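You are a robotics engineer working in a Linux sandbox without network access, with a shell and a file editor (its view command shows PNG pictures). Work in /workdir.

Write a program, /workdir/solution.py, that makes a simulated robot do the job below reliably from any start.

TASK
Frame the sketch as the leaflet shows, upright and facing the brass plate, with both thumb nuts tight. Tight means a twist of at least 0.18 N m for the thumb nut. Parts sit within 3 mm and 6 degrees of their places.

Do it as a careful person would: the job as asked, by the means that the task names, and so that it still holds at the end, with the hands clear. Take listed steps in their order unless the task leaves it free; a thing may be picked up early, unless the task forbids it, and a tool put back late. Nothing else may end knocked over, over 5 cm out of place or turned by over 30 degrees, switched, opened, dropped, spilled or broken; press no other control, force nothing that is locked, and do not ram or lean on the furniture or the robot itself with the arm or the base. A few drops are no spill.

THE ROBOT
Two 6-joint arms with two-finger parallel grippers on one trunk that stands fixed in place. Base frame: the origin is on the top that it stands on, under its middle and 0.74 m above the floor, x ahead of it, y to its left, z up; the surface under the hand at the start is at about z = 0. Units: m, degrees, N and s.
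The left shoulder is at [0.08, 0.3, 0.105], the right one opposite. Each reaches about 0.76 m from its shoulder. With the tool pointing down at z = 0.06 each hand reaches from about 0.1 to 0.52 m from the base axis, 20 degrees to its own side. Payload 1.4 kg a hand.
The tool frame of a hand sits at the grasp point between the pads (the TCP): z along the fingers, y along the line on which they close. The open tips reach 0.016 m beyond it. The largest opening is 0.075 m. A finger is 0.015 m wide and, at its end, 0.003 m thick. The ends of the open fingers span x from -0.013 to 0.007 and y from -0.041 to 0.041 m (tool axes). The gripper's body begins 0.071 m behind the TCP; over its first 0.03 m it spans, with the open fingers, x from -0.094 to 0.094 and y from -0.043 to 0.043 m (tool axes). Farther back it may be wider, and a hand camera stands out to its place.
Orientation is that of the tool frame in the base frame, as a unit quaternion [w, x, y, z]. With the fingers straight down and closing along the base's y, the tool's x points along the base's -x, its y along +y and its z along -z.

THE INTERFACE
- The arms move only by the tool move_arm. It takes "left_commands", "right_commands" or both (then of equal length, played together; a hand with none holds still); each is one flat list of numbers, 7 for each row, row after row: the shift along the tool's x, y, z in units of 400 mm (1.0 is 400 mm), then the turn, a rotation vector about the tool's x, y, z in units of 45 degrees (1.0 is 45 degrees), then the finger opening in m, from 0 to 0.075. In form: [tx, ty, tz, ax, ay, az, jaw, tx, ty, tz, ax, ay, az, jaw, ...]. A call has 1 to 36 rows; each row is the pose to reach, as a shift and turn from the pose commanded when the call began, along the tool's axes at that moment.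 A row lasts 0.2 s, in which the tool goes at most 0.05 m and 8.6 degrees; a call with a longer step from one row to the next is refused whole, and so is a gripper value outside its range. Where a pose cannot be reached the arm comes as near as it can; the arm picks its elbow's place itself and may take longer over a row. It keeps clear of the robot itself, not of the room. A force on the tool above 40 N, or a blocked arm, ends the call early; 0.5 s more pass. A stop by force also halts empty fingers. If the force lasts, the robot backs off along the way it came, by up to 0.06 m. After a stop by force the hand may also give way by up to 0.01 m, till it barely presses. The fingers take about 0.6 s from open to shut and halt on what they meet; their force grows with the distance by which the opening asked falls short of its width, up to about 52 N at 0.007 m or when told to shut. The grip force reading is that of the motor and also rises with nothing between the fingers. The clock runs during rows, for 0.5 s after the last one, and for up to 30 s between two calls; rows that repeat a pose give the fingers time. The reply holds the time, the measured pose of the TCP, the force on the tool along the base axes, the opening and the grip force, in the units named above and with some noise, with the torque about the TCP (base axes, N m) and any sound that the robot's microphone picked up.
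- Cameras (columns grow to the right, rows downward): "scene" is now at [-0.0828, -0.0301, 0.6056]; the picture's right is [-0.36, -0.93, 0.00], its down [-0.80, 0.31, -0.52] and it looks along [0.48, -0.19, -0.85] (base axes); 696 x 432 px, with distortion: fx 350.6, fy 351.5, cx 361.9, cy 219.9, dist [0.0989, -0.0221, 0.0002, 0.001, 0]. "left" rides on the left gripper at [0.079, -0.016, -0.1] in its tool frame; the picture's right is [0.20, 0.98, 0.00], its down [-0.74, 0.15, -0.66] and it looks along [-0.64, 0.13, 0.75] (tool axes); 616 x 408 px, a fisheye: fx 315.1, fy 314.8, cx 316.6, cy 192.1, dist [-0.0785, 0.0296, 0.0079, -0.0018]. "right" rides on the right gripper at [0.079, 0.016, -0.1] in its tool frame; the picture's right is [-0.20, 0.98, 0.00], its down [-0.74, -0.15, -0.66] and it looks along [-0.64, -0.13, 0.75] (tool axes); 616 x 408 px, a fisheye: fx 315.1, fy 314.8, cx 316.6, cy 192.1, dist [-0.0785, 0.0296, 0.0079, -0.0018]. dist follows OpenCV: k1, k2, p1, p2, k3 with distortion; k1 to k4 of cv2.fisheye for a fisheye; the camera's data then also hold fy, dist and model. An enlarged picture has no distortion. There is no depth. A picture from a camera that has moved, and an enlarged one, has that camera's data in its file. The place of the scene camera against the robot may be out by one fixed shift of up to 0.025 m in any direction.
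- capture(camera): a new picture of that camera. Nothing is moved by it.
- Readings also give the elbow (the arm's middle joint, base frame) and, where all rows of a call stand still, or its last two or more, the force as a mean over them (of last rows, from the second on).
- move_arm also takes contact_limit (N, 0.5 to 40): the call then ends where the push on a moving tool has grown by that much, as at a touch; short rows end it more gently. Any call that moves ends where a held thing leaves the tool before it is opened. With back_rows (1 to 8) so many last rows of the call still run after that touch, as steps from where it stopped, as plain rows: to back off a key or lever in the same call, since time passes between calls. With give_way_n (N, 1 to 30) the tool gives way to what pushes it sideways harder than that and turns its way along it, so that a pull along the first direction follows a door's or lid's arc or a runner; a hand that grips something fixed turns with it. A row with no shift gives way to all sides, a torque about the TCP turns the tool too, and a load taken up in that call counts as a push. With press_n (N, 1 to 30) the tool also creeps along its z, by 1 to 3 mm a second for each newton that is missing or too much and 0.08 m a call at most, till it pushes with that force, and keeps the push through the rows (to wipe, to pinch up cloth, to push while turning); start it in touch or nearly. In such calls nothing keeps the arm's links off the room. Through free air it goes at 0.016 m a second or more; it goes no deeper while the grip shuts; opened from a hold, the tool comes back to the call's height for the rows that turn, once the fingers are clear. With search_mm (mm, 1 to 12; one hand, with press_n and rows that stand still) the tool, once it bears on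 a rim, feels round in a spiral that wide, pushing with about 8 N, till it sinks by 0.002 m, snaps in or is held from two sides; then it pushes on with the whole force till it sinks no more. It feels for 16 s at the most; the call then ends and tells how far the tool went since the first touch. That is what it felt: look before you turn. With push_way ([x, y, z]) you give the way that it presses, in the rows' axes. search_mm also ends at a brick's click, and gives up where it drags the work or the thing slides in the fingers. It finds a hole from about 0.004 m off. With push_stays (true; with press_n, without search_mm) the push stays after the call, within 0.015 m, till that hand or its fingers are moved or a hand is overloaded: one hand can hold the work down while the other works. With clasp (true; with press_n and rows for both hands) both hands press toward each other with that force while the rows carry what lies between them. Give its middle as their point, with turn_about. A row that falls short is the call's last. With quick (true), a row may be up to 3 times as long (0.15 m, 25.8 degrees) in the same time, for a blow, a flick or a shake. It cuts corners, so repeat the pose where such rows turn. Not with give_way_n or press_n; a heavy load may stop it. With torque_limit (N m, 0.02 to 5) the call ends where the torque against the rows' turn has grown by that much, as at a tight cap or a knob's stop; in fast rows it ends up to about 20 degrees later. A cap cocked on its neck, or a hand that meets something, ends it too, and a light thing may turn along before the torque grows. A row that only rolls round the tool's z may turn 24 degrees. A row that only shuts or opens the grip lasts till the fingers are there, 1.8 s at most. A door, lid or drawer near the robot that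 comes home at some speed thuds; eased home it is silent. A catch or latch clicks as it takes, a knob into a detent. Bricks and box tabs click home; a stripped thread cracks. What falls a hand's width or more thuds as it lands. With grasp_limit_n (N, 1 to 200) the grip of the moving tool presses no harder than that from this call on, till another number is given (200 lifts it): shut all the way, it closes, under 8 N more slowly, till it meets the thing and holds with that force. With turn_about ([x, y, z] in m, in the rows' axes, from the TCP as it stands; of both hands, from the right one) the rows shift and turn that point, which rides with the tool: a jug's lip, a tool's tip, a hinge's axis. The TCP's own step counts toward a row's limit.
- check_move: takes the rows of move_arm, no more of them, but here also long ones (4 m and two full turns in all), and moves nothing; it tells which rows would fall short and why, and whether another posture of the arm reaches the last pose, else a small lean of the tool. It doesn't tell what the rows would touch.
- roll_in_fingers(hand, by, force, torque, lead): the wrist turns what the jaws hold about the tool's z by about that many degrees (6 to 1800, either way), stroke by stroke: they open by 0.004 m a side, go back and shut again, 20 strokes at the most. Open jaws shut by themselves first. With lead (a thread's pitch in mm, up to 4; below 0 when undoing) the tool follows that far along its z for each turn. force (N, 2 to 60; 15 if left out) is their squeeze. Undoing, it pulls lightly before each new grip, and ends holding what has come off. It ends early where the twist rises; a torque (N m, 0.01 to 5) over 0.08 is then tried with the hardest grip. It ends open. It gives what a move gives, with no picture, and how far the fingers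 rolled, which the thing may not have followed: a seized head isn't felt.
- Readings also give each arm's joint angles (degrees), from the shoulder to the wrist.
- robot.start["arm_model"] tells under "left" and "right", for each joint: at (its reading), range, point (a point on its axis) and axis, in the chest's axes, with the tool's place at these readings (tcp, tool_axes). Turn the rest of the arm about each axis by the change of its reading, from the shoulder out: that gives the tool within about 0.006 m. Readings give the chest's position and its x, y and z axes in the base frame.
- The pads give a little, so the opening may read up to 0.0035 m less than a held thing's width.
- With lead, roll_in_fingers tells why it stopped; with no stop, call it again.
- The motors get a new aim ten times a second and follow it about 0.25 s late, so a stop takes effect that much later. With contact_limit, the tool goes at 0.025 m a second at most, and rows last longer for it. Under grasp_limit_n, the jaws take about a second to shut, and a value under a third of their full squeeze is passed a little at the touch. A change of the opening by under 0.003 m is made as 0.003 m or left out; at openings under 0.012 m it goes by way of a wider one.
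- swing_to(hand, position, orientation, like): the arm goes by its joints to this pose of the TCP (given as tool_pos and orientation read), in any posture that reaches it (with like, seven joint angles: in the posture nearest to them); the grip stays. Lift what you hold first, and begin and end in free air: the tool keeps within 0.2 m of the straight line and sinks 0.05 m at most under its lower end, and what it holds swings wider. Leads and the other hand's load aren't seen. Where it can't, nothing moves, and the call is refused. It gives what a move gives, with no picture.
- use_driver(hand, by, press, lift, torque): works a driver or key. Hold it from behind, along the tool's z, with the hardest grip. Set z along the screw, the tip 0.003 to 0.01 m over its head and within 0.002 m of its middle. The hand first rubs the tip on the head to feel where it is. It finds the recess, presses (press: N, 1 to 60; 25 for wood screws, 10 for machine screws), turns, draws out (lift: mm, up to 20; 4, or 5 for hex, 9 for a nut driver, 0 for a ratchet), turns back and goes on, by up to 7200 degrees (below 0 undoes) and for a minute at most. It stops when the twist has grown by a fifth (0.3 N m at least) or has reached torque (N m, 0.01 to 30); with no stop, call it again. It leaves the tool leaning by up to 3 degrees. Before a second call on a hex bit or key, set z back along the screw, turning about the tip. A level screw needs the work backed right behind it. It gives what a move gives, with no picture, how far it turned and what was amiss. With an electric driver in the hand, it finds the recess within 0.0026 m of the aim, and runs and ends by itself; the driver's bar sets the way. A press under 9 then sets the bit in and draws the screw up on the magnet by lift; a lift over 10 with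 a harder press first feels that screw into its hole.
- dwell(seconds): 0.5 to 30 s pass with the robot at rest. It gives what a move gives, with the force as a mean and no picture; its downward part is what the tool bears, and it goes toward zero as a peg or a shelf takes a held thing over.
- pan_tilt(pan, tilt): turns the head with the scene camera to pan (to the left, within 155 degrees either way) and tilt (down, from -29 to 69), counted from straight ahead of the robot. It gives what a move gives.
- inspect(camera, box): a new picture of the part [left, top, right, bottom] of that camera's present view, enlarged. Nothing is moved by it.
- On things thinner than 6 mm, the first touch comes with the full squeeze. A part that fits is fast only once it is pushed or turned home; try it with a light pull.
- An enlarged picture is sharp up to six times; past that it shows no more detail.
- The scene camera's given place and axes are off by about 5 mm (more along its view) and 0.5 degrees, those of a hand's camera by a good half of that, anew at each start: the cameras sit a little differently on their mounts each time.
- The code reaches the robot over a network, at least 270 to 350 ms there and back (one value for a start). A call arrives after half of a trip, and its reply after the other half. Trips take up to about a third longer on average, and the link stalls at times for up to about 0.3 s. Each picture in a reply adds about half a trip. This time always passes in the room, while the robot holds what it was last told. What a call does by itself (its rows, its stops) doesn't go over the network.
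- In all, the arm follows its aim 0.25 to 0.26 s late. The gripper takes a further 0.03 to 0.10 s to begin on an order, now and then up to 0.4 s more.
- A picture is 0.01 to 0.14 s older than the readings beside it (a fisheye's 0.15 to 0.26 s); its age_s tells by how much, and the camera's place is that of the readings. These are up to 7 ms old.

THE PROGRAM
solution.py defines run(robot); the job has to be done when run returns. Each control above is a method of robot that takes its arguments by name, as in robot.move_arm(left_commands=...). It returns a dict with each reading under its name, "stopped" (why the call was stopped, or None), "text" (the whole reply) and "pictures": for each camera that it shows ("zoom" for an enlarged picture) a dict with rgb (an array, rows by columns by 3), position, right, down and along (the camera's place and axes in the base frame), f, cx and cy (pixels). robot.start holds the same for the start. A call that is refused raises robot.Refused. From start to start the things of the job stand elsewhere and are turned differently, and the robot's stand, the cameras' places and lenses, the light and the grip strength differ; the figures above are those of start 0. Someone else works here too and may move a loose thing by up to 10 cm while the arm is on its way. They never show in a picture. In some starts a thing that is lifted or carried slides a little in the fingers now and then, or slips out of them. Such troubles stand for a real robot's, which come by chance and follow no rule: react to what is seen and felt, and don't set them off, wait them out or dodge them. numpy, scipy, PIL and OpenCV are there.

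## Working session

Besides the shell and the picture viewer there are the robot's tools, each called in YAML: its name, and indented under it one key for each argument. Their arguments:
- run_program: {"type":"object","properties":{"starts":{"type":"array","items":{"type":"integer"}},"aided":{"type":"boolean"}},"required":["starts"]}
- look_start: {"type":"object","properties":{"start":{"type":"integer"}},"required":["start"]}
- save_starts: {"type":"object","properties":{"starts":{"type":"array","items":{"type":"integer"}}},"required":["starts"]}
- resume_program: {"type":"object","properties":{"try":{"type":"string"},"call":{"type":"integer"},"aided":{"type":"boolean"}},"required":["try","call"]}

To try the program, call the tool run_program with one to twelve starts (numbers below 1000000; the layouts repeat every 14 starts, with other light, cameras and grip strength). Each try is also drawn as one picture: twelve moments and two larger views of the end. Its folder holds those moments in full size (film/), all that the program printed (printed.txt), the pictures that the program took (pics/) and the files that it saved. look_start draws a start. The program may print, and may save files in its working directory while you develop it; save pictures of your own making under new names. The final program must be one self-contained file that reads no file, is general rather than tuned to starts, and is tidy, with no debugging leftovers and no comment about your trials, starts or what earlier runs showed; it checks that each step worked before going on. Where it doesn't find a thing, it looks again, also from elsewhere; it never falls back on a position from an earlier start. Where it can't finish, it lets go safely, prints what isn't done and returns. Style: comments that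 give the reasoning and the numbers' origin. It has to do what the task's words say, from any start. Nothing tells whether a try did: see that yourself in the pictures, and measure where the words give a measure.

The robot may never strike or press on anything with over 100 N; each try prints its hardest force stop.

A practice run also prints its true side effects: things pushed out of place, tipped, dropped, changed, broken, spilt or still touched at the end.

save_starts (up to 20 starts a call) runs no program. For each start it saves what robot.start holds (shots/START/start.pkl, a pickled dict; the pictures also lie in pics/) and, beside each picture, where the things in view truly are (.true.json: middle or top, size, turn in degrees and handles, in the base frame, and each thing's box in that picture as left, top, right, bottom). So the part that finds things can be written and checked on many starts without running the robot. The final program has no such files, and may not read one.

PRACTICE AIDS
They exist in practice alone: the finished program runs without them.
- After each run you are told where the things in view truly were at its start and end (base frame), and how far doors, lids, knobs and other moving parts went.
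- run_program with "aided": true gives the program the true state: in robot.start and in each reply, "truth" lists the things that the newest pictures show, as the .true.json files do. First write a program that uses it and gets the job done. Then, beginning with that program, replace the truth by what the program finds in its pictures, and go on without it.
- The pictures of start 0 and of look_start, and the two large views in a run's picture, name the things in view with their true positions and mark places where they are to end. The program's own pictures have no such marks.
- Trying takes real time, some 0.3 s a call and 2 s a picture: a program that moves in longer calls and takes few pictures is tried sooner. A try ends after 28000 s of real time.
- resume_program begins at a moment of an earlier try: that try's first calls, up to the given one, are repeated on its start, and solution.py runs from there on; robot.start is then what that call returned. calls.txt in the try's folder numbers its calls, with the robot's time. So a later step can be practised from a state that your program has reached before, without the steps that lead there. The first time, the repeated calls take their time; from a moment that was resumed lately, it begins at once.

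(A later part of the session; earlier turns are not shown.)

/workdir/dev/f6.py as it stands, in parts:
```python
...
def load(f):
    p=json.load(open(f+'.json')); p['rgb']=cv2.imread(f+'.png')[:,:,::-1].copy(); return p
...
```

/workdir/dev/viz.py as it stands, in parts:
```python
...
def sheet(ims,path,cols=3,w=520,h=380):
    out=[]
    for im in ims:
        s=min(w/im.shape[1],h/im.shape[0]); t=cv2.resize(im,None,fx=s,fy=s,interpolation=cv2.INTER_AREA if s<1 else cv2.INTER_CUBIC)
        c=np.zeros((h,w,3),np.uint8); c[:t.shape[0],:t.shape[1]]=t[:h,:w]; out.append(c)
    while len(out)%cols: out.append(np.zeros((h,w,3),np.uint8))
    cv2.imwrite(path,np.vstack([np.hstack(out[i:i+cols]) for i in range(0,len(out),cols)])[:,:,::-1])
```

View /tmp/a.png

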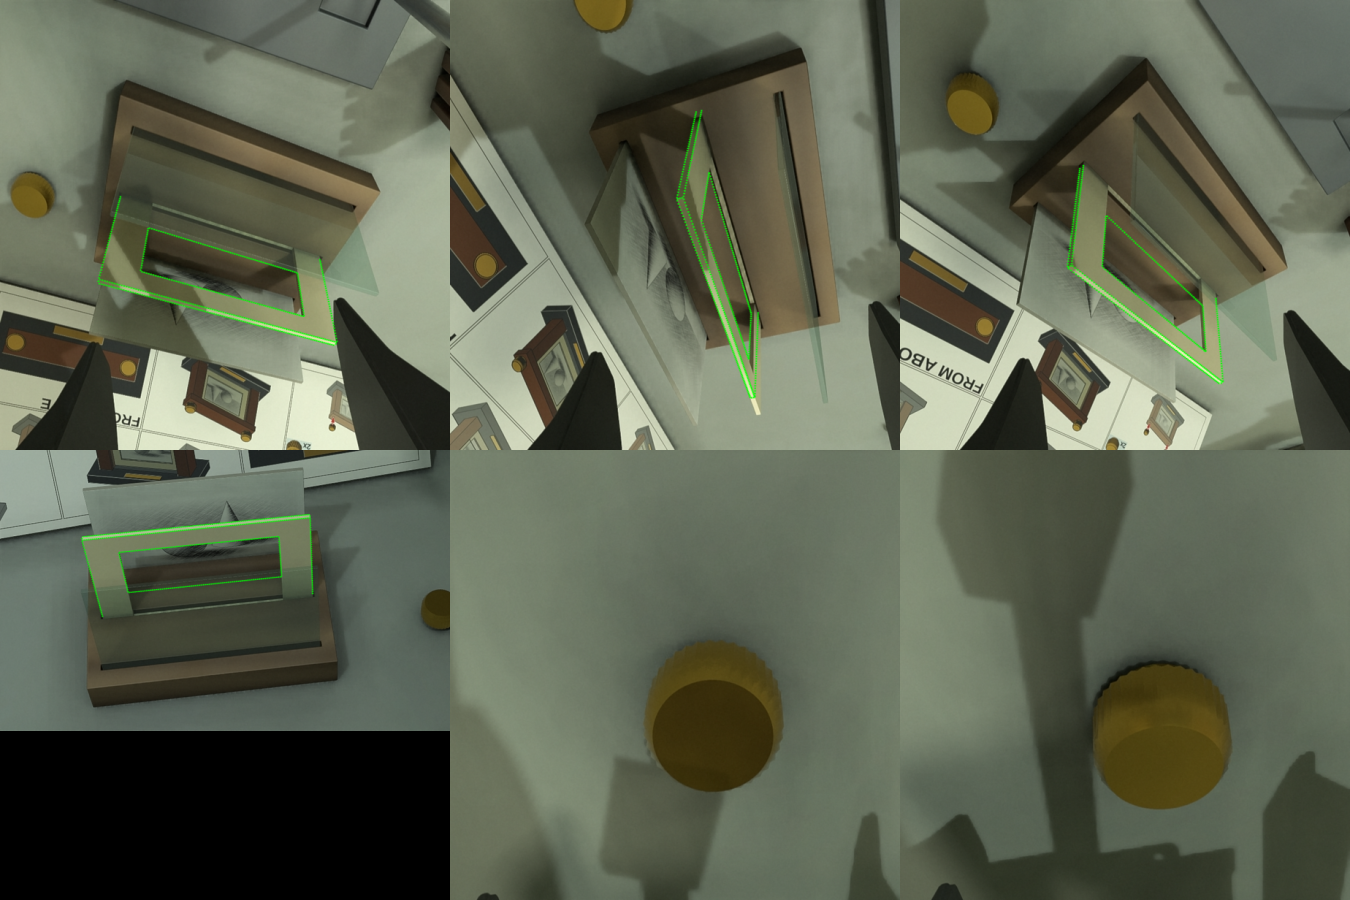

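```bash
cd /workdir; ls; ls dev src runs; cat src/00_head.py src/10_geometry.py
```

```text
dev
pics
runs
shots
solution.py
src
start0
dev:
__pycache__
build.py
ctl.py
f1.py
f2.py
f3.py
f4.py
f5.py
f6.py
geo.py
k1.py
k2.py
k3.py
rob.py
trk.py
viz.py

runs:
002_start2
003_start0
004_start0
005_start12
006_start12
007_start0
008_start0

src:
00_head.py
10_geometry.py
"""Assembles the standing frame."""

import itertools

import cv2
import numpy as np
from scipy.ndimage import gaussian_filter1d
from scipy.spatial import ConvexHull
from scipy.spatial.transform import Rotation
# ---------------------------------------------------------------- poses
# Metres and radians throughout. A pose is a 4x4 matrix; most helpers take stacks of them.

MM, DEG = 1e-3, np.pi / 180
EX, EY, EZ = np.eye(3)


def pose(R=np.eye(3), p=(0, 0, 0)):
    M = np.eye(4)
    M[:3, :3], M[:3, 3] = R, p
    return M


def shift(x=0.0, y=0.0, z=0.0):
    return pose(p=(x, y, z))


def spin(axis, angle):
    """Turn about x, y or z (axis 0, 1, 2); the angle may be an array."""
    angle = np.asarray(angle, float)
    M = np.tile(np.eye(4), angle.shape + (1, 1))
    i, j = (axis + 1) % 3, (axis + 2) % 3
    M[..., i, i] = M[..., j, j] = np.cos(angle)
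    M[..., j, i] = np.sin(angle)
    M[..., i, j] = -M[..., j, i]
    return M


def inv(M):
    out = np.zeros_like(M)
    out[..., :3, :3] = np.swapaxes(M[..., :3, :3], -1, -2)
    out[..., :3, 3] = -np.einsum("...ji,...j->...i", M[..., :3, :3], M[..., :3, 3])
    out[..., 3, 3] = 1
    return out


def apply(M, points):
    """Points (n, 3) under one pose or under a stack of poses."""
    offset = M[:3, 3] if M.ndim == 2 else M[..., None, :3, 3]
    return np.asarray(points) @ np.swapaxes(M[..., :3, :3], -1, -2) + offset


def step(d):
    """The pose of a small move d = (shift, rotation vector)."""
    return pose(Rotation.from_rotvec(d[3:]).as_matrix(), d[:3])


def unstep(M):
    return np.r_[M[:3, 3], Rotation.from_matrix(M[:3, :3]).as_rotvec()]


def between(A, B, fractions):
    d = unstep(inv(A) @ B)
    return np.array([A @ step(d * f) for f in fractions])


def adjoint(M):
    """Takes small moves in the axes of M to moves in the axes that M is given in."""
    R, out = M[:3, :3], np.zeros((6, 6))
    out[:3, :3] = out[3:, 3:] = R
    out[:3, 3:] = np.cross(M[:3, 3], R.T).T
    return out


def on_table(x, y, yaw):
    return shift(x, y) @ spin(2, yaw)


def heading(v):
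    return np.arctan2(v[..., 1], v[..., 0])


def wrap(angle):
    return (angle + np.pi) % (2 * np.pi) - np.pi


def norm(v):
    return np.linalg.norm(v, axis=-1)


def box_corners(lo, hi):
    return np.array(list(itertools.product(*zip(lo, hi))), float)


# ---------------------------------------------------------------- the arm's geometry
# Link lengths and ranges are those of robot.start["arm_model"], with the joints renamed
# (turn, shoulder, elbow, wrist pitch, wrist yaw, roll) and the left arm's mirrored signs undone.

FOOT = {"left": (0.06, 0.3, 0.105), "right": (0.06, -0.3, 0.105)}
LINKS = [((0, 0, 0), 2), ((0.02, 0, 0), 1), ((0, 0, 0.264), 1),
         ((-0.06, 0, 0.245), 1), ((0, 0, 0.074), 0), ((0, 0, 0), 2)]
TCP = np.array([0.044, 0, 0.1663])
Q_LOW = np.array([-148, -88, 26, -88, -88, -118]) * DEG   # elbow: 12 degrees short of straight
Q_HIGH = np.array([148, 118, 175, 88, 88, 118]) * DEG
DOWN = spin(1, np.pi)                                     # fingers down, the camera toward -x


def link_frames(hand, q):
    """Frames of the six links and of the tool, (..., 7, 4, 4)."""
    q, M, frames = np.asarray(q), shift(*FOOT[hand]), []
    for i, (offset, axis) in enumerate(LINKS):
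        M = M @ shift(*offset) @ spin(axis, q[..., i])
        frames.append(M)
    return np.stack(frames + [M @ shift(*TCP)], -3)


def forward(hand, q):
    return link_frames(hand, q)[..., 6, :, :]


def inverse(hand, M):
    """Joint angles (elbow up) for tool poses; out of reach gives a straight elbow, which is out of range."""
    wrist = M[..., :3, 3] - M[..., :3, :3] @ TCP - FOOT[hand]
    turn = heading(wrist)
    R = spin(2, -turn) @ M
    pitch = np.arctan2(R[..., 0, 2], R[..., 2, 2]) % (2 * np.pi)
    yaw = np.arcsin(np.clip(-R[..., 1, 2], -1, 1))
    roll = np.arctan2(R[..., 1, 0], R[..., 1, 1])
    out = norm(wrist[..., :2]) - 0.02 - 0.074 * np.sin(pitch)
    up = wrist[..., 2] - 0.074 * np.cos(pitch)
    a, b = 0.264, np.hypot(0.245, 0.06)
    bend = np.arccos(np.clip((out ** 2 + up ** 2 - a * a - b * b) / (2 * a * b), -1, 1))
    shoulder = np.arctan2(out, up) - np.arctan2(b * np.sin(bend), a + b * np.cos(bend))
    elbow = bend + np.arctan2(0.06, 0.245)
    return np.stack([turn, shoulder, elbow, pitch - shoulder - elbow, yaw, roll], -1)


def range_left(q):
    """How far the tightest joint is from its end."""
    return np.minimum(q - Q_LOW, Q_HIGH - q).min(-1)


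def joint_axes(frames):
    return np.stack([frames[..., i, :3, axis] for i, (_, axis) in enumerate(LINKS)], -2)


def joint_twists(frames):
    """6x6: how each joint moves what lies beyond it, as a small move about the origin."""
    axes = joint_axes(frames)
    return np.hstack([np.cross(frames[:6, :3, 3], axes), axes]).T


def gravity_load(frames):
    """Rough torque of the arm's own weight on each joint (N m); only its trend matters."""
    places, axes = frames[..., :3, 3], joint_axes(frames)
    load = np.zeros(axes.shape[:-1])
    for link, mass in ((1, 1.4), (2, 1.0), (3, 0.8), (5, 0.9)):
        middle = (places[..., link, :] + places[..., link + 1, :]) / 2
        torque = np.cross(middle[..., None, :] - places[..., :link + 1, :], -9.81 * mass * EZ)
        load[..., :link + 1] += (torque * axes[..., :link + 1, :]).sum(-1)
    return load
```

```bash
cd /workdir; cat dev/trk.py dev/geo.py dev/f5.py dev/ctl.py dev/rob.py dev/viz.py dev/build.py
```

```text
from geo import *
from scipy.optimize import least_squares
from scipy.ndimage import gaussian_filter1d
X,Y,Z=np.eye(3)
class Shape:
    def __init__(s): s.e=[]; s.solids=[]; s.cyl=[]
    def edge(s,a,b,n1,n2=None): s.e.append(np.array([a,b,n1,n1 if n2 is None else n2],float))
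    def prism(s,poly,z0,z1,bottom=True):
        n=len(poly); P=np.array(poly,float)
        N=[]
        for i in range(n):
            d=P[(i+1)%n]-P[i]; d/=np.linalg.norm(d); N.append(np.array([d[1],-d[0],0]))
        for i in range(n):
            a,b=P[i],P[(i+1)%n]
            s.edge([*a,z1],[*b,z1],N[i],Z)
            if bottom: s.edge([*a,z0],[*b,z0],N[i],-Z)
            if np.cross(N[i-1],N[i])[2]>0: s.edge([*a,z0],[*a,z1],N[i-1],N[i])
    def solid(s,lo,hi): s.solids.append(np.array([lo,hi],float))
    def box(s,lo,hi,bottom=True):
        s.prism([(lo[0],lo[1]),(hi[0],lo[1]),(hi[0],hi[1]),(lo[0],hi[1])],lo[2],hi[2],bottom); s.solid(lo,hi)
    def rect(s,x0,x1,y0,y1,z):
        P=[(x0,y0,z),(x1,y0,z),(x1,y1,z),(x0,y1,z)]
        for i in range(4): s.edge(P[i-1],P[i],Z)
    def circle(s,c,r,n=16):
        a=np.arange(n+1)*2*np.pi/n; r=r/np.cos(np.pi/n/1.5)
        P=np.array(c)+r*np.c_[np.cos(a),np.sin(a),0*a]
        for i in range(n): s.edge(P[i],P[i+1],Z)
    def edges(s,eye):
        E=list(s.e)
        for (x,y,r,z0,z1) in s.cyl:
            d=np.array([eye[0]-x,eye[1]-y,0]); L=np.linalg.norm(d); d/=L; t=np.cross(Z,d); c=min(r/L,1)
            for g in (-1,1):
                o=np.array([x,y,0])+r*(c*d+g*np.sqrt(1-c*c)*t)
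                E.append(np.array([o+z0*Z,o+z1*Z,d,d]))
        return np.array(E)
def hidden(P,eye,solids,eps=2e-4):
    h=np.zeros(len(P),bool); d=eye-P; d=np.where(np.abs(d)<1e-9,1e-9,d)
    for lo,hi in solids:
        a=(lo+eps-P)/d; b=(hi-eps-P)/d
        t0=np.minimum(a,b).max(1); t1=np.maximum(a,b).min(1)
        h|=(t1>np.maximum(t0,0))&(t0<1)
    return h
def samples(shape,pic,M,step=8,mask=None):
    eye=inv(M)[:3,3]; E=shape.edges(eye)
    vis=(((eye-E[:,0])*E[:,2]).sum(1)>0)|(((eye-E[:,0])*E[:,3]).sum(1)>0)
    L=np.linalg.norm(project(pic,ap(M,E[:,0]))-project(pic,ap(M,E[:,1])),axis=1)
    idx=[];fr=[]
    for i in np.nonzero(vis&(L>4))[0]:
        n=int(np.clip(L[i]/step,1,200)); idx+=[i]*n; fr+=list((np.arange(n)+.5)/n)
    idx=np.array(idx,int); fr=np.array(fr)
    P=E[idx,0]+(E[idx,1]-E[idx,0])*fr[:,None]; D=E[idx,1]-E[idx,0]; D/=np.linalg.norm(D,axis=1)[:,None]
    uv=project(pic,ap(M,P)); t=project(pic,ap(M,P+D*1e-4))-uv; t/=np.linalg.norm(t,axis=1)[:,None]+1e-12
    H,W=pic['rgb'].shape[:2]
    ok=(uv>4).all(1)&(uv<[W-5,H-5]).all(1)&~hidden(P,eye,shape.solids)&(ap(M,P)[:,2]>.01)
    return idx[ok],fr[ok],P[ok],uv[ok],t[ok]
def search(pic,uv,t,R,sig=1.0):
    im=pic.setdefault('flt',pic['rgb'].astype(np.float32))
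    n=np.c_[-t[:,1],t[:,0]]; o=np.arange(-R-3,R+3.01,.5)
    prof=0
    for a in (-3,-1.5,0,1.5,3):
        g=(uv+a*t)[:,None]+o[None,:,None]*n[:,None]
        prof=prof+cv2.remap(im,g[...,0].astype(np.float32),g[...,1].astype(np.float32),cv2.INTER_LINEAR,borderMode=cv2.BORDER_REPLICATE)/5
    G=np.linalg.norm(gaussian_filter1d(prof,2*sig,axis=1,order=1),axis=2)*2
    pk=np.zeros_like(G,bool); pk[:,1:-1]=(G[:,1:-1]>=G[:,:-2])&(G[:,1:-1]>G[:,2:]); pk&=np.abs(o)<=R
    S=np.where(pk,np.minimum(G,12)*np.exp(-.5*(o/(.7*R))**2),0); j=np.clip(S.argmax(1),1,len(o)-2); i=np.arange(len(uv))
    a,b,c=G[i,j-1],G[i,j],G[i,j+1]
    off=o[j]+.5*np.clip(.5*(a-c)/np.minimum(a-2*b+c,-1e-6),-.5,.5)
    return n,off,np.where(S[i,j]>0,b,0)
def bump(M,d): return M@T(rv(d[3:]),d[:3])
def fit(shape,pic,M,Rs=(25,18,12,8,5,3,2,2)):
    for R in Rs:
        idx,fr,P,uv,t=samples(shape,pic,M)
        n,off,g=search(pic,uv,t,R,sig=max(1,R/10))
        tgt=uv+n*off[:,None]; w=np.clip(g/4,0,1)
        f=lambda d: w*((project(pic,ap(bump(M,d),P))-tgt)*n).sum(1)
        res=least_squares(f,np.zeros(6),loss='cauchy',f_scale=max(.4,R/8),x_scale=[.001]*3+[.01]*3,max_nfev=15)
        M=bump(M,res.x)
    r=res.fun/np.maximum(w,1e-6)
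    return M,dict(idx=idx,fr=fr,tgt=tgt,n=n,w=w,inl=np.mean((np.abs(r)<.8)&(w>.4)),med=np.median(np.abs(r[w>.4])))
def draw(im,shape,pic,M,col=(0,255,0),k=1):
    _,_,_,uv,_=samples(shape,pic,M,step=3)
    for u in uv: cv2.circle(im,tuple(np.round(((u+.5)*k-.5)*16).astype(int)),8,col,-1,cv2.LINE_AA,4)
    return im
def shapefit(make,p0,pics,Ms,fixed=(),rounds=3,R=(6,3,2)):
    """bundle: shape parameters + a pose per picture"""
    p=np.array(p0,float); free=[i for i in range(len(p)) if i not in fixed]; Ms=list(Ms)
    for rr in R:
        sh=make(p); obs=[]
        for pic,M in zip(pics,Ms):
            idx,fr,P,uv,t=samples(sh,pic,M); n,off,g=search(pic,uv,t,rr); obs.append((idx,fr,uv+n*off[:,None],n,np.clip(g/5,0,1)))
        for it in range(6):
            Hs=0;bs=0;st=[]; sh=make(p); shs=[]
            for i in free:
                q=p.copy(); q[i]+=1e-3; shs.append(make(q))
            for pic,M,(idx,fr,tgt,n,w) in zip(pics,Ms,obs):
                def res(sh,M2):
                    E=sh.edges(inv(M)[:3,3]); P=E[idx,0]+(E[idx,1]-E[idx,0])*fr[:,None]
                    return ((project(pic,ap(M2,P))-tgt)*n).sum(1)
                r=res(sh,M); W=w/(1+(r/(rr/5))**2)
                A=np.array([(res(sh,bump(M,d*1e-6))-r)/1e-6 for d in np.eye(6)]).T
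                B=np.array([(res(s2,M)-r)/1e-3 for s2 in shs]).T
                AA=np.linalg.inv(A.T@(W[:,None]*A)+np.eye(6)); AB=A.T@(W[:,None]*B); Ar=A.T@(W*r)
                Hs=Hs+B.T@(W[:,None]*B)-AB.T@AA@AB; bs=bs+B.T@(W*r)-AB.T@AA@Ar; st.append((AA,AB,Ar))
            dp=-np.linalg.solve(Hs+1e-2*np.eye(len(free)),bs); p[free]+=dp
            Ms=[bump(M,-AA@(Ar+AB@dp)) for M,(AA,AB,Ar) in zip(Ms,st)]
    return p,Ms
def base_shape(p):
    L,W,H,rx_,rr,px0,px1,py,bx,by0,by1,top=np.array(p)/1000
    s=Shape(); s.box([-L/2,-W/2,0],[L/2,W/2,H])
    for g in(-1,1):
        s.cyl.append((g*rx_,0,rr,H+.003,.125)); s.rect(g*px0,g*px1,-py,py,H)
        s.circle([g*rx_,0,top],.0019,8)
    s.rect(-bx,bx,by0,by1,H+.0005)
    return s
import numpy as np, cv2
from scipy.spatial.transform import Rotation as Rot
def rv(v): return cv2.Rodrigues(np.asarray(v,float))[0]
def logR(R): return Rot.from_matrix(R).as_rotvec()
def rz(a): return rv([0,0,np.radians(a)])
def ry(a): return rv([0,np.radians(a),0])
def rx(a): return rv([np.radians(a),0,0])
def T(R=None,p=(0,0,0)):
    M=np.eye(4)
    if R is not None: M[:3,:3]=R
    M[:3,3]=p
    return M
def inv(M): return T(M[:3,:3].T,-M[:3,:3].T@M[:3,3])
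def ap(M,P): return np.asarray(P)@M[:3,:3].T+M[:3,3]
def quatR(q): return Rot.from_quat([q[1],q[2],q[3],q[0]]).as_matrix()
def Rquat(R):
    q=Rot.from_matrix(R).as_quat(); return [q[3],q[0],q[1],q[2]]
DOWN=np.diag([-1.,1,-1])
def tool(r,h): return T(quatR(r[h+'_orientation']),r[h+'_tool_pos'])
def campose(p):
    R=np.array([p['right'],p['down'],p['along']]).T
    u,_,vt=np.linalg.svd(R)
    return T(u@vt,p['position'])
def project(p,P):
    P=np.asarray(P,float); z=np.maximum(P[...,2],1e-4)
    x,y=P[...,0]/z,P[...,1]/z
    m=p.get('model')
    if m=='fisheye':
        k=p['dist']; r=np.hypot(P[...,0],P[...,1])+1e-12; t=np.arctan2(r,P[...,2]); t2=np.minimum(t,1.5)**2
        s=t*(1+t2*(k[0]+t2*(k[1]+t2*(k[2]+t2*k[3]))))/r
        x,y=P[...,0]*s,P[...,1]*s
    elif m=='radial':
        k=p['dist']; r2=np.minimum(x*x+y*y,3.); s=1+r2*(k[0]+r2*(k[1]+r2*k[4]))
        x,y=x*s+2*k[2]*x*y+k[3]*(r2+2*x*x), y*s+k[2]*(r2+2*y*y)+2*k[3]*x*y
    return np.stack([p['cx']+p['f']*x,p['cy']+p.get('fy',p['f'])*y],-1)
class Kin:
    def __init__(s,m):
        k=[0,1,3,4,5,6]; s.k=k
        s.at=np.array(m['at'])[k]; s.rng=np.array(m['range'])[k]
        s.pt=np.array(m['point'])[k]+[0,0,.105]; s.ax=np.array(m['axis'])[k]; s.ax/=np.linalg.norm(s.ax,axis=1)[:,None]
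        u,_,vt=np.linalg.svd(np.array(m['tool_axes']).T)
        s.M=T(u@vt,np.array(m['tcp'])+[0,0,.105])
    def fk(s,q,jac=False):
        G=np.eye(4); A=[];P=[]
        for i in range(6):
            A.append(G[:3,:3]@s.ax[i]); P.append(ap(G,s.pt[i]))
            R=rv(s.ax[i]*np.radians(q[i]-s.at[i])); G=G@T(R,s.pt[i]-R@s.pt[i])
        M=G@s.M
        if not jac: return M
        A=np.array(A);P=np.array(P)
        return M,np.vstack([np.cross(A,M[:3,3]-P).T,A.T]),P
    def ik(s,M,q0=None):
        q=np.array(s.at if q0 is None else q0,float)
        for _ in range(60):
            F,J,_p=s.fk(q,True)
            e=np.r_[M[:3,3]-F[:3,3],logR(M[:3,:3]@F[:3,:3].T)]
            if np.abs(e).max()<1e-6: break
            d=np.degrees(np.linalg.solve(J.T@J+1e-5*np.eye(6),J.T@e))
            q+=d*min(1,20/np.abs(d).max())
        return q,np.abs(e).max()
import sys; sys.path.insert(0,'dev')
from trk import *; from viz import *; import pickle, json
np.set_printoptions(suppress=True,linewidth=200,precision=2)
def side_shape(p):
    H,W,Dp,gd,gw,gp,hx,hw,hw2=np.array(p)/1000
    s=Shape(); x=W/2
    poly=[(x,-Dp/2),(x,Dp/2),(-x,Dp/2)]
    for c in (gp,0,-gp): poly+=[(-x,c+gw/2),(-x+gd,c+gw/2),(-x+gd,c-gw/2),(-x,c-gw/2)]
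    poly+=[(-x,-Dp/2)]
    s.prism(poly,0,H); s.solid([-x+gd,-Dp/2,0],[x,Dp/2,H])
    for a,b in ((gp+gw/2,Dp/2),(gw/2,gp-gw/2)):
        s.solid([-x,a,0],[x,b,H]); s.solid([-x,-b,0],[x,-a,H])
    s.rect(hx-hw/2,hx+hw/2,-hw2/2,hw2/2,H)
    return s
def rail_shape(p):
    L,W,H,hx,hr=np.array(p)/1000
    s=Shape(); s.box([-L/2,-W/2,0],[L/2,W/2,H])
    for g in(-1,1): s.circle([g*hx,0,H],hr,8)
    return s
def rack_shape(p):
    L,W,H,sx,sw,sp=np.array(p)/1000
    s=Shape(); s.box([-L/2,-W/2,0],[L/2,W/2,H])
    for c in(-sp,0,sp): s.rect(-sx,sx,c-sw/2,c+sw/2,H)
    return s
def nut_shape(p):
    H,r,rt,h2=np.array(p)/1000
    s=Shape(); s.circle([0,0,H],rt,24); s.cyl.append((0,0,r,.002,h2))
    return s
def multi(sh,pic,M0,span=60,st=12):
    best=None; c=ap(M0,[0,0,.05]); f=pic['f']
    idx,fr,P,uv,t=samples(sh,pic,M0,4); n=np.c_[-t[:,1],t[:,0]]
    im=cv2.GaussianBlur(pic['rgb'].astype(np.float32),(0,0),2); gx=cv2.Sobel(im,-1,1,0)/8; gy=cv2.Sobel(im,-1,0,1)/8
    sc=[]
    for a in range(-span,span+1,3):
      for b in range(-span,span+1,3):
        u=np.clip(uv+[a,b],0,[im.shape[1]-1,im.shape[0]-1]).astype(int)
        g=np.linalg.norm(gx[u[:,1],u[:,0]]*n[:,:1]+gy[u[:,1],u[:,0]]*n[:,1:],axis=1)
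        sc.append((np.minimum(g,5).mean(),a,b))
    sc.sort(reverse=True)
    for _,a,b in sc[:24:4]:
        M,i=fit(sh,pic,T(None,[a*c[2]/f,b*c[2]/f,0])@M0,(10,8,6,4,2))
        if best is None or i['inl']>best[1]['inl']: best=(M,i)
    return best
if __name__=='__main__':
    L=pickle.load(open('runs/006_start12/log.pkl','rb')); Zs=[l['pic'] for l in L if l['tag'].endswith('z')]
    S1=T(rz(113),[.221,-.051,0]); S2=T(rz(-176),[.108,-.141,0])
    P0=[102,24,36,7,5,11,3,7.5,7.5]; pics=[];Ms=[]
    for p,S in zip(Zs,[S1,S2,S1,S1,S1,S2,S2]):
        M,i=multi(side_shape(P0),p,inv(campose(p))@S,120); print(i['inl'])
        if i['inl']>.45: pics.append(p);Ms.append(M)
    q,Ms=shapefit(side_shape,P0,pics,Ms,fixed=(2,),R=(6,4,3,2)); print('side',q)
    ims=[draw(p['rgb'].copy(),side_shape(q),p,M) for p,M in zip(pics,Ms)][:4]
    L=pickle.load(open('runs/005_start12/log.pkl','rb'))
    for tag,mk,P0,S,fx in (('railz',rail_shape,[184,36,14,79,3.8],T(rz(21),[.168,.085,0]),(0,)),('rackz',rack_shape,[160,110,24,71,5,40],T(rz(-93),[.335,-.147,0]),(0,))):
        pics=[];Ms=[]
        for l in L:
            if l['tag']!=tag: continue
            p=l['pic']; M,i=multi(mk(P0),p,inv(campose(p))@S,75); print(i['inl']); pics.append(p);Ms.append(M)
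        q,Ms=shapefit(mk,P0,pics,Ms,fixed=fx,R=(6,4,3,2)); print(tag,q)
        ims+=[draw(p['rgb'].copy(),mk(q),p,M) for p,M in zip(pics,Ms)][:2]
    sheet(ims,'/tmp/a.png',4,450,450)
from rob import *
np.set_printoptions(suppress=True,linewidth=200,precision=2)
def fk(q,h='right'):
    M=T(rz(q[0]),[.06,.3 if h=='left' else -.3,.105])@T(ry(q[1]),[.02,0,0])@T(ry(q[2]),[0,0,.264])@T(ry(q[3]),[-.06,0,.245])
    return M@T(rx(q[4]),[0,0,.074])@T(rz(q[5]))@T(None,[.044,0,.1663])
def ik(M,h='right'):
    R=M[:3,:3]; W=ap(M,[-.044,0,-.1663])-[.06,.3 if h=='left' else -.3,.105]
    q1=np.degrees(np.arctan2(W[1],W[0])); Q=rz(-q1)@R
    b=np.arcsin(-Q[1,2]); f=np.arctan2(Q[0,2],Q[2,2])%(2*np.pi); g=np.arctan2(Q[1,0],Q[1,1])
    r=np.hypot(W[0],W[1])-.02-.074*np.sin(f); z=W[2]-.074*np.cos(f); l1=.264;l2=np.hypot(.245,.06)
    c=(r*r+z*z-l1*l1-l2*l2)/(2*l1*l2)
    e=np.arccos(c); q2=np.arctan2(r,z)-np.arctan2(l2*np.sin(e),l1+l2*c); q3=e+np.arctan2(.06,.245)
    return np.r_[q1,np.degrees([q2,q3,f-q2-q3,b,g])]
class C(R):
    def swing(s,M):
        s.last=s.r.swing_to(hand='right',position=M[:3,3].tolist(),orientation=[float(x) for x in Rquat(M[:3,:3])]); s.cmd=M
    def qq(s): return ik(s.pose())
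    def play(s,Ms,**kw):
        for i in range(0,len(Ms),36):
            rows=[]
            for M in Ms[i:i+36]:
                D=inv(s.cmd)@M; rows+=list(D[:3,3]/.4)+list(np.degrees(logR(D[:3,:3]))/45)+[s.jaw['right']]
            s.last=s.r.move_arm(right_commands=[float(v) for v in rows],**kw); s.cmd=M
            if s.last['stopped']: print('STOP',s.last['stopped'])
    def line(s,M,step=.01,hold=2,f=lambda M:M,frm=None):
        A=s.cmd if frm is None else frm
        D=inv(A)@M; w=logR(D[:3,:3]); n=int(max(1,np.ceil(np.linalg.norm(D[:3,3])/step),np.ceil(np.degrees(np.linalg.norm(w))/5)))
        s.play([f(A@T(rv(w*k/n),D[:3,3]*k/n)) for k in list(range(1,n+1))+[n]*hold])
import sys,pickle; sys.path.insert(0,'/workdir/dev')
from geo import *
class R:
    def __init__(s,robot):
        s.r=robot; s.last=robot.start; s.jaw={'left':.075,'right':.075}; s.log=[]
        s.kin={h:Kin(robot.start['arm_model'][h]) for h in ('left','right')} if 'arm_model' in robot.start else None
    def pose(s,h='right'): return tool(s.last,h)
    def q(s,h='right'): return np.array(s.last[h+'_joint angles'])[[0,1,3,4,5,6]]
    def rel(s,D,h='right',n=None,hold=1,**kw):
        w=logR(D[:3,:3]); t=D[:3,3]
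        n=n or int(max(1,np.ceil(np.linalg.norm(t)/.03),np.ceil(np.degrees(np.linalg.norm(w))/7)))
        rows=[]
        for f in list(np.arange(1,n+1)/n)+[1]*hold: rows+=list(t*f/.4)+list(np.degrees(w)*f/45)+[s.jaw[h]]
        s.last=s.r.move_arm(**{h+'_commands':[float(v) for v in rows]},**kw)
        if s.last['stopped']: print('STOP',s.last['stopped'])
        return s.last
    def go(s,M,h='right',it=2,**kw):
        for i in range(it): s.rel(inv(s.pose(h))@M,h,**kw)
    def snap(s,cam,box=None,tag=''):
        r=s.r.capture(camera=cam) if box is None else s.r.inspect(camera=cam,box=[int(b) for b in box])
        p=r['pictures'][cam if box is None else 'zoom']
        s.log.append(dict(pic=p,cam=cam,tag=tag,box=box,read={k:v for k,v in s.last.items() if k not in('pictures','text','truth')},truth=r.get('truth')))
        return p
    def zoom(s,cam,full,P,tag='',m=15):
        uv=project(full,ap(inv(campose(full)),P)); H,W=full['rgb'].shape[:2]
        lo=np.clip(uv.min(0)-m,0,[W-10,H-10]); hi=np.clip(uv.max(0)+m,10,[W,H])
        return s.snap(cam,[*lo,*hi],tag)
    def save(s): pickle.dump(s.log,open('log.pkl','wb'))
def look_pose(target,az,dist,el):
    """tool pose whose right camera looks at target; az = heading of tool -x; el = tool pitch outward"""
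    R=rz(az)@ry(-el)@DOWN
    c=np.array([.079,.016,-.1]); a=np.array([-.64,-.13,.75]); a=a+np.array([.22,0.03,.2]); a/=np.linalg.norm(a)
    return T(R,np.array(target)-R@(c+a*dist))
def corners(c,size,yaw):
    return np.array([[i,j,k] for i in(-.5,.5) for j in(-.5,.5) for k in(-.5,.5)])*size@rz(yaw).T+c
import cv2,numpy as np
def sheet(ims,path,cols=3,w=520,h=380):
    out=[]
    for im in ims:
        s=min(w/im.shape[1],h/im.shape[0]); t=cv2.resize(im,None,fx=s,fy=s,interpolation=cv2.INTER_AREA if s<1 else cv2.INTER_CUBIC)
        c=np.zeros((h,w,3),np.uint8); c[:t.shape[0],:t.shape[1]]=t[:h,:w]; out.append(c)
    while len(out)%cols: out.append(np.zeros((h,w,3),np.uint8))
    cv2.imwrite(path,np.vstack([np.hstack(out[i:i+cols]) for i in range(0,len(out),cols)])[:,:,::-1])
import glob,sys
code='\n\n'.join(open(f).read().rstrip('\n')+'\n' for f in sorted(glob.glob('/workdir/src/*.py')))
open('/workdir/dev/main.py','w').write(code)
if 'final' in sys.argv: open('/workdir/solution.py','w').write(code)
```

```bash
cd /workdir; ls shots/0 shots/0/pics start0/pics; cat shots/0/pics/000_scene.true.json | head -c 3500; python -c "
import sys; sys.path.insert(0,'dev')
from viz import *
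import pickle
ims=[pickle.load(open(f'shots/{i}/start.pkl','rb'))['pictures']['scene']['rgb'] for i in range(14)]
sheet(ims[:6],'/tmp/a.png',3,640,400); sheet(ims[6:],'/tmp/b.png',3,640,400)
"
```

```text
shots/0:
pics
start.pkl

shots/0/pics:
000_left.json
000_left.png
000_left.true.json
000_right.json
000_right.png
000_right.true.json
000_scene.json
000_scene.png
000_scene.true.json

start0/pics:
000_left.json
000_left.png
000_right.json
000_right.png
000_scene.json
000_scene.png
{"time_s": 0.0, "things": [{"name": "frame base", "centre": [0.248, -0.14, 0.073], "size": [0.21, 0.08, 0.145], "yaw": -89.0, "tilt": 0, "foot_top_z": [0.0, 0.145], "box": [297, 177, 410, 269]}, {"name": "frame side", "centre": [0.163, -0.452, 0.051], "size": [0.024, 0.036, 0.102], "yaw": -73.0, "tilt": 0, "foot_top_z": [0.0, 0.102], "box": [511, 179, 544, 226]}, {"name": "frame side", "centre": [0.151, -0.144, 0.018], "size": [0.024, 0.036, 0.102], "yaw": 126.0, "tilt": 90, "foot_top_z": [0.0, 0.036], "box": [349, 249, 403, 293]}, {"name": "ball and cone sketch", "centre": [0.419, -0.072, 0.053], "size": [0.14, 0.003, 0.096], "yaw": -84.0, "tilt": 3, "foot_top_z": [0.005, 0.101], "box": [254, 136, 323, 188]}, {"name": "window mount", "centre": [0.379, -0.076, 0.053], "size": [0.14, 0.003, 0.096], "yaw": -84.0, "tilt": 3, "foot_top_z": [0.005, 0.101], "box": [261, 149, 334, 203]}, {"name": "acrylic pane", "centre": [0.34, -0.08, 0.053], "size": [0.14, 0.003, 0.096], "yaw": -84.0, "tilt": 3, "foot_top_z": [0.005, 0.101], "box": [269, 164, 342, 217]}, {"name": "top rail", "centre": [0.186, 0.103, 0.007], "size": [0.184, 0.036, 0.014], "yaw": -9.0, "tilt": 0, "foot_top_z": [0.0, 0.014], "box": [223, 256, 255, 365]}, {"name": "thumb nut", "centre": [0.113, -0.113, 0.009], "size": [0.026, 0.026, 0.018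], "yaw": -145.0, "tilt": 0, "foot_top_z": [0.0, 0.018], "box": [360, 289, 375, 305]}, {"name": "thumb nut", "centre": [0.361, -0.305, 0.009], "size": [0.026, 0.026, 0.018], "yaw": 15.0, "tilt": 0, "foot_top_z": [0.0, 0.018], "box": [398, 161, 410, 173]}, {"name": "manikin chest", "centre": [0.351, 0.31, 0.05], "size": [0.094, 0.034, 0.071], "yaw": -90.0, "tilt": 0, "foot_top_z": [0.014, 0.085], "box": [54, 245, 119, 274]}, {"name": "manikin forearm", "centre": [0.281, 0.277, 0.052], "size": [0.015, 0.015, 0.076], "yaw": -90.0, "tilt": 0, "foot_top_z": [0.014, 0.09], "box": [92, 276, 129, 298]}, {"name": "manikin forearm", "centre": [0.281, 0.347, 0.052], "size": [0.015, 0.015, 0.076], "yaw": -90.0, "tilt": 0, "foot_top_z": [0.014, 0.09], "box": [38, 293, 82, 315]}, {"name": "manikin thigh", "centre": [0.351, 0.425, 0.05], "size": [0.024, 0.024, 0.071], "yaw": -90.0, "tilt": 0, "foot_top_z": [0.014, 0.085], "box": [-5, 272, 30, 296]}, {"name": "peg board", "centre": [0.283, 0.35, 0.021], "size": [0.2, 0.18, 0.042], "yaw": -90.0, "tilt": 0, "foot_top_z": [0.0, 0.042], "box": [3, 246, 150, 372]}, {"name": "manikin shin", "centre": [0.288, 0.425, 0.05], "size": [0.02, 0.02, 0.071], "yaw": -90.0, "tilt": 0, "foot_top_z": [0.014, 0.085], "box": [-6, 310, 26, 330]}, {"name": "manikin upper arm", "centre": [0.213, 0.313, 0.033], "size": [0.072, 0.018, 0.027], "yaw": -90.0, "tilt": 4, "foot_top_z": [0.018, 0.049], "box": [62, 326, 122, 352]}]}
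```

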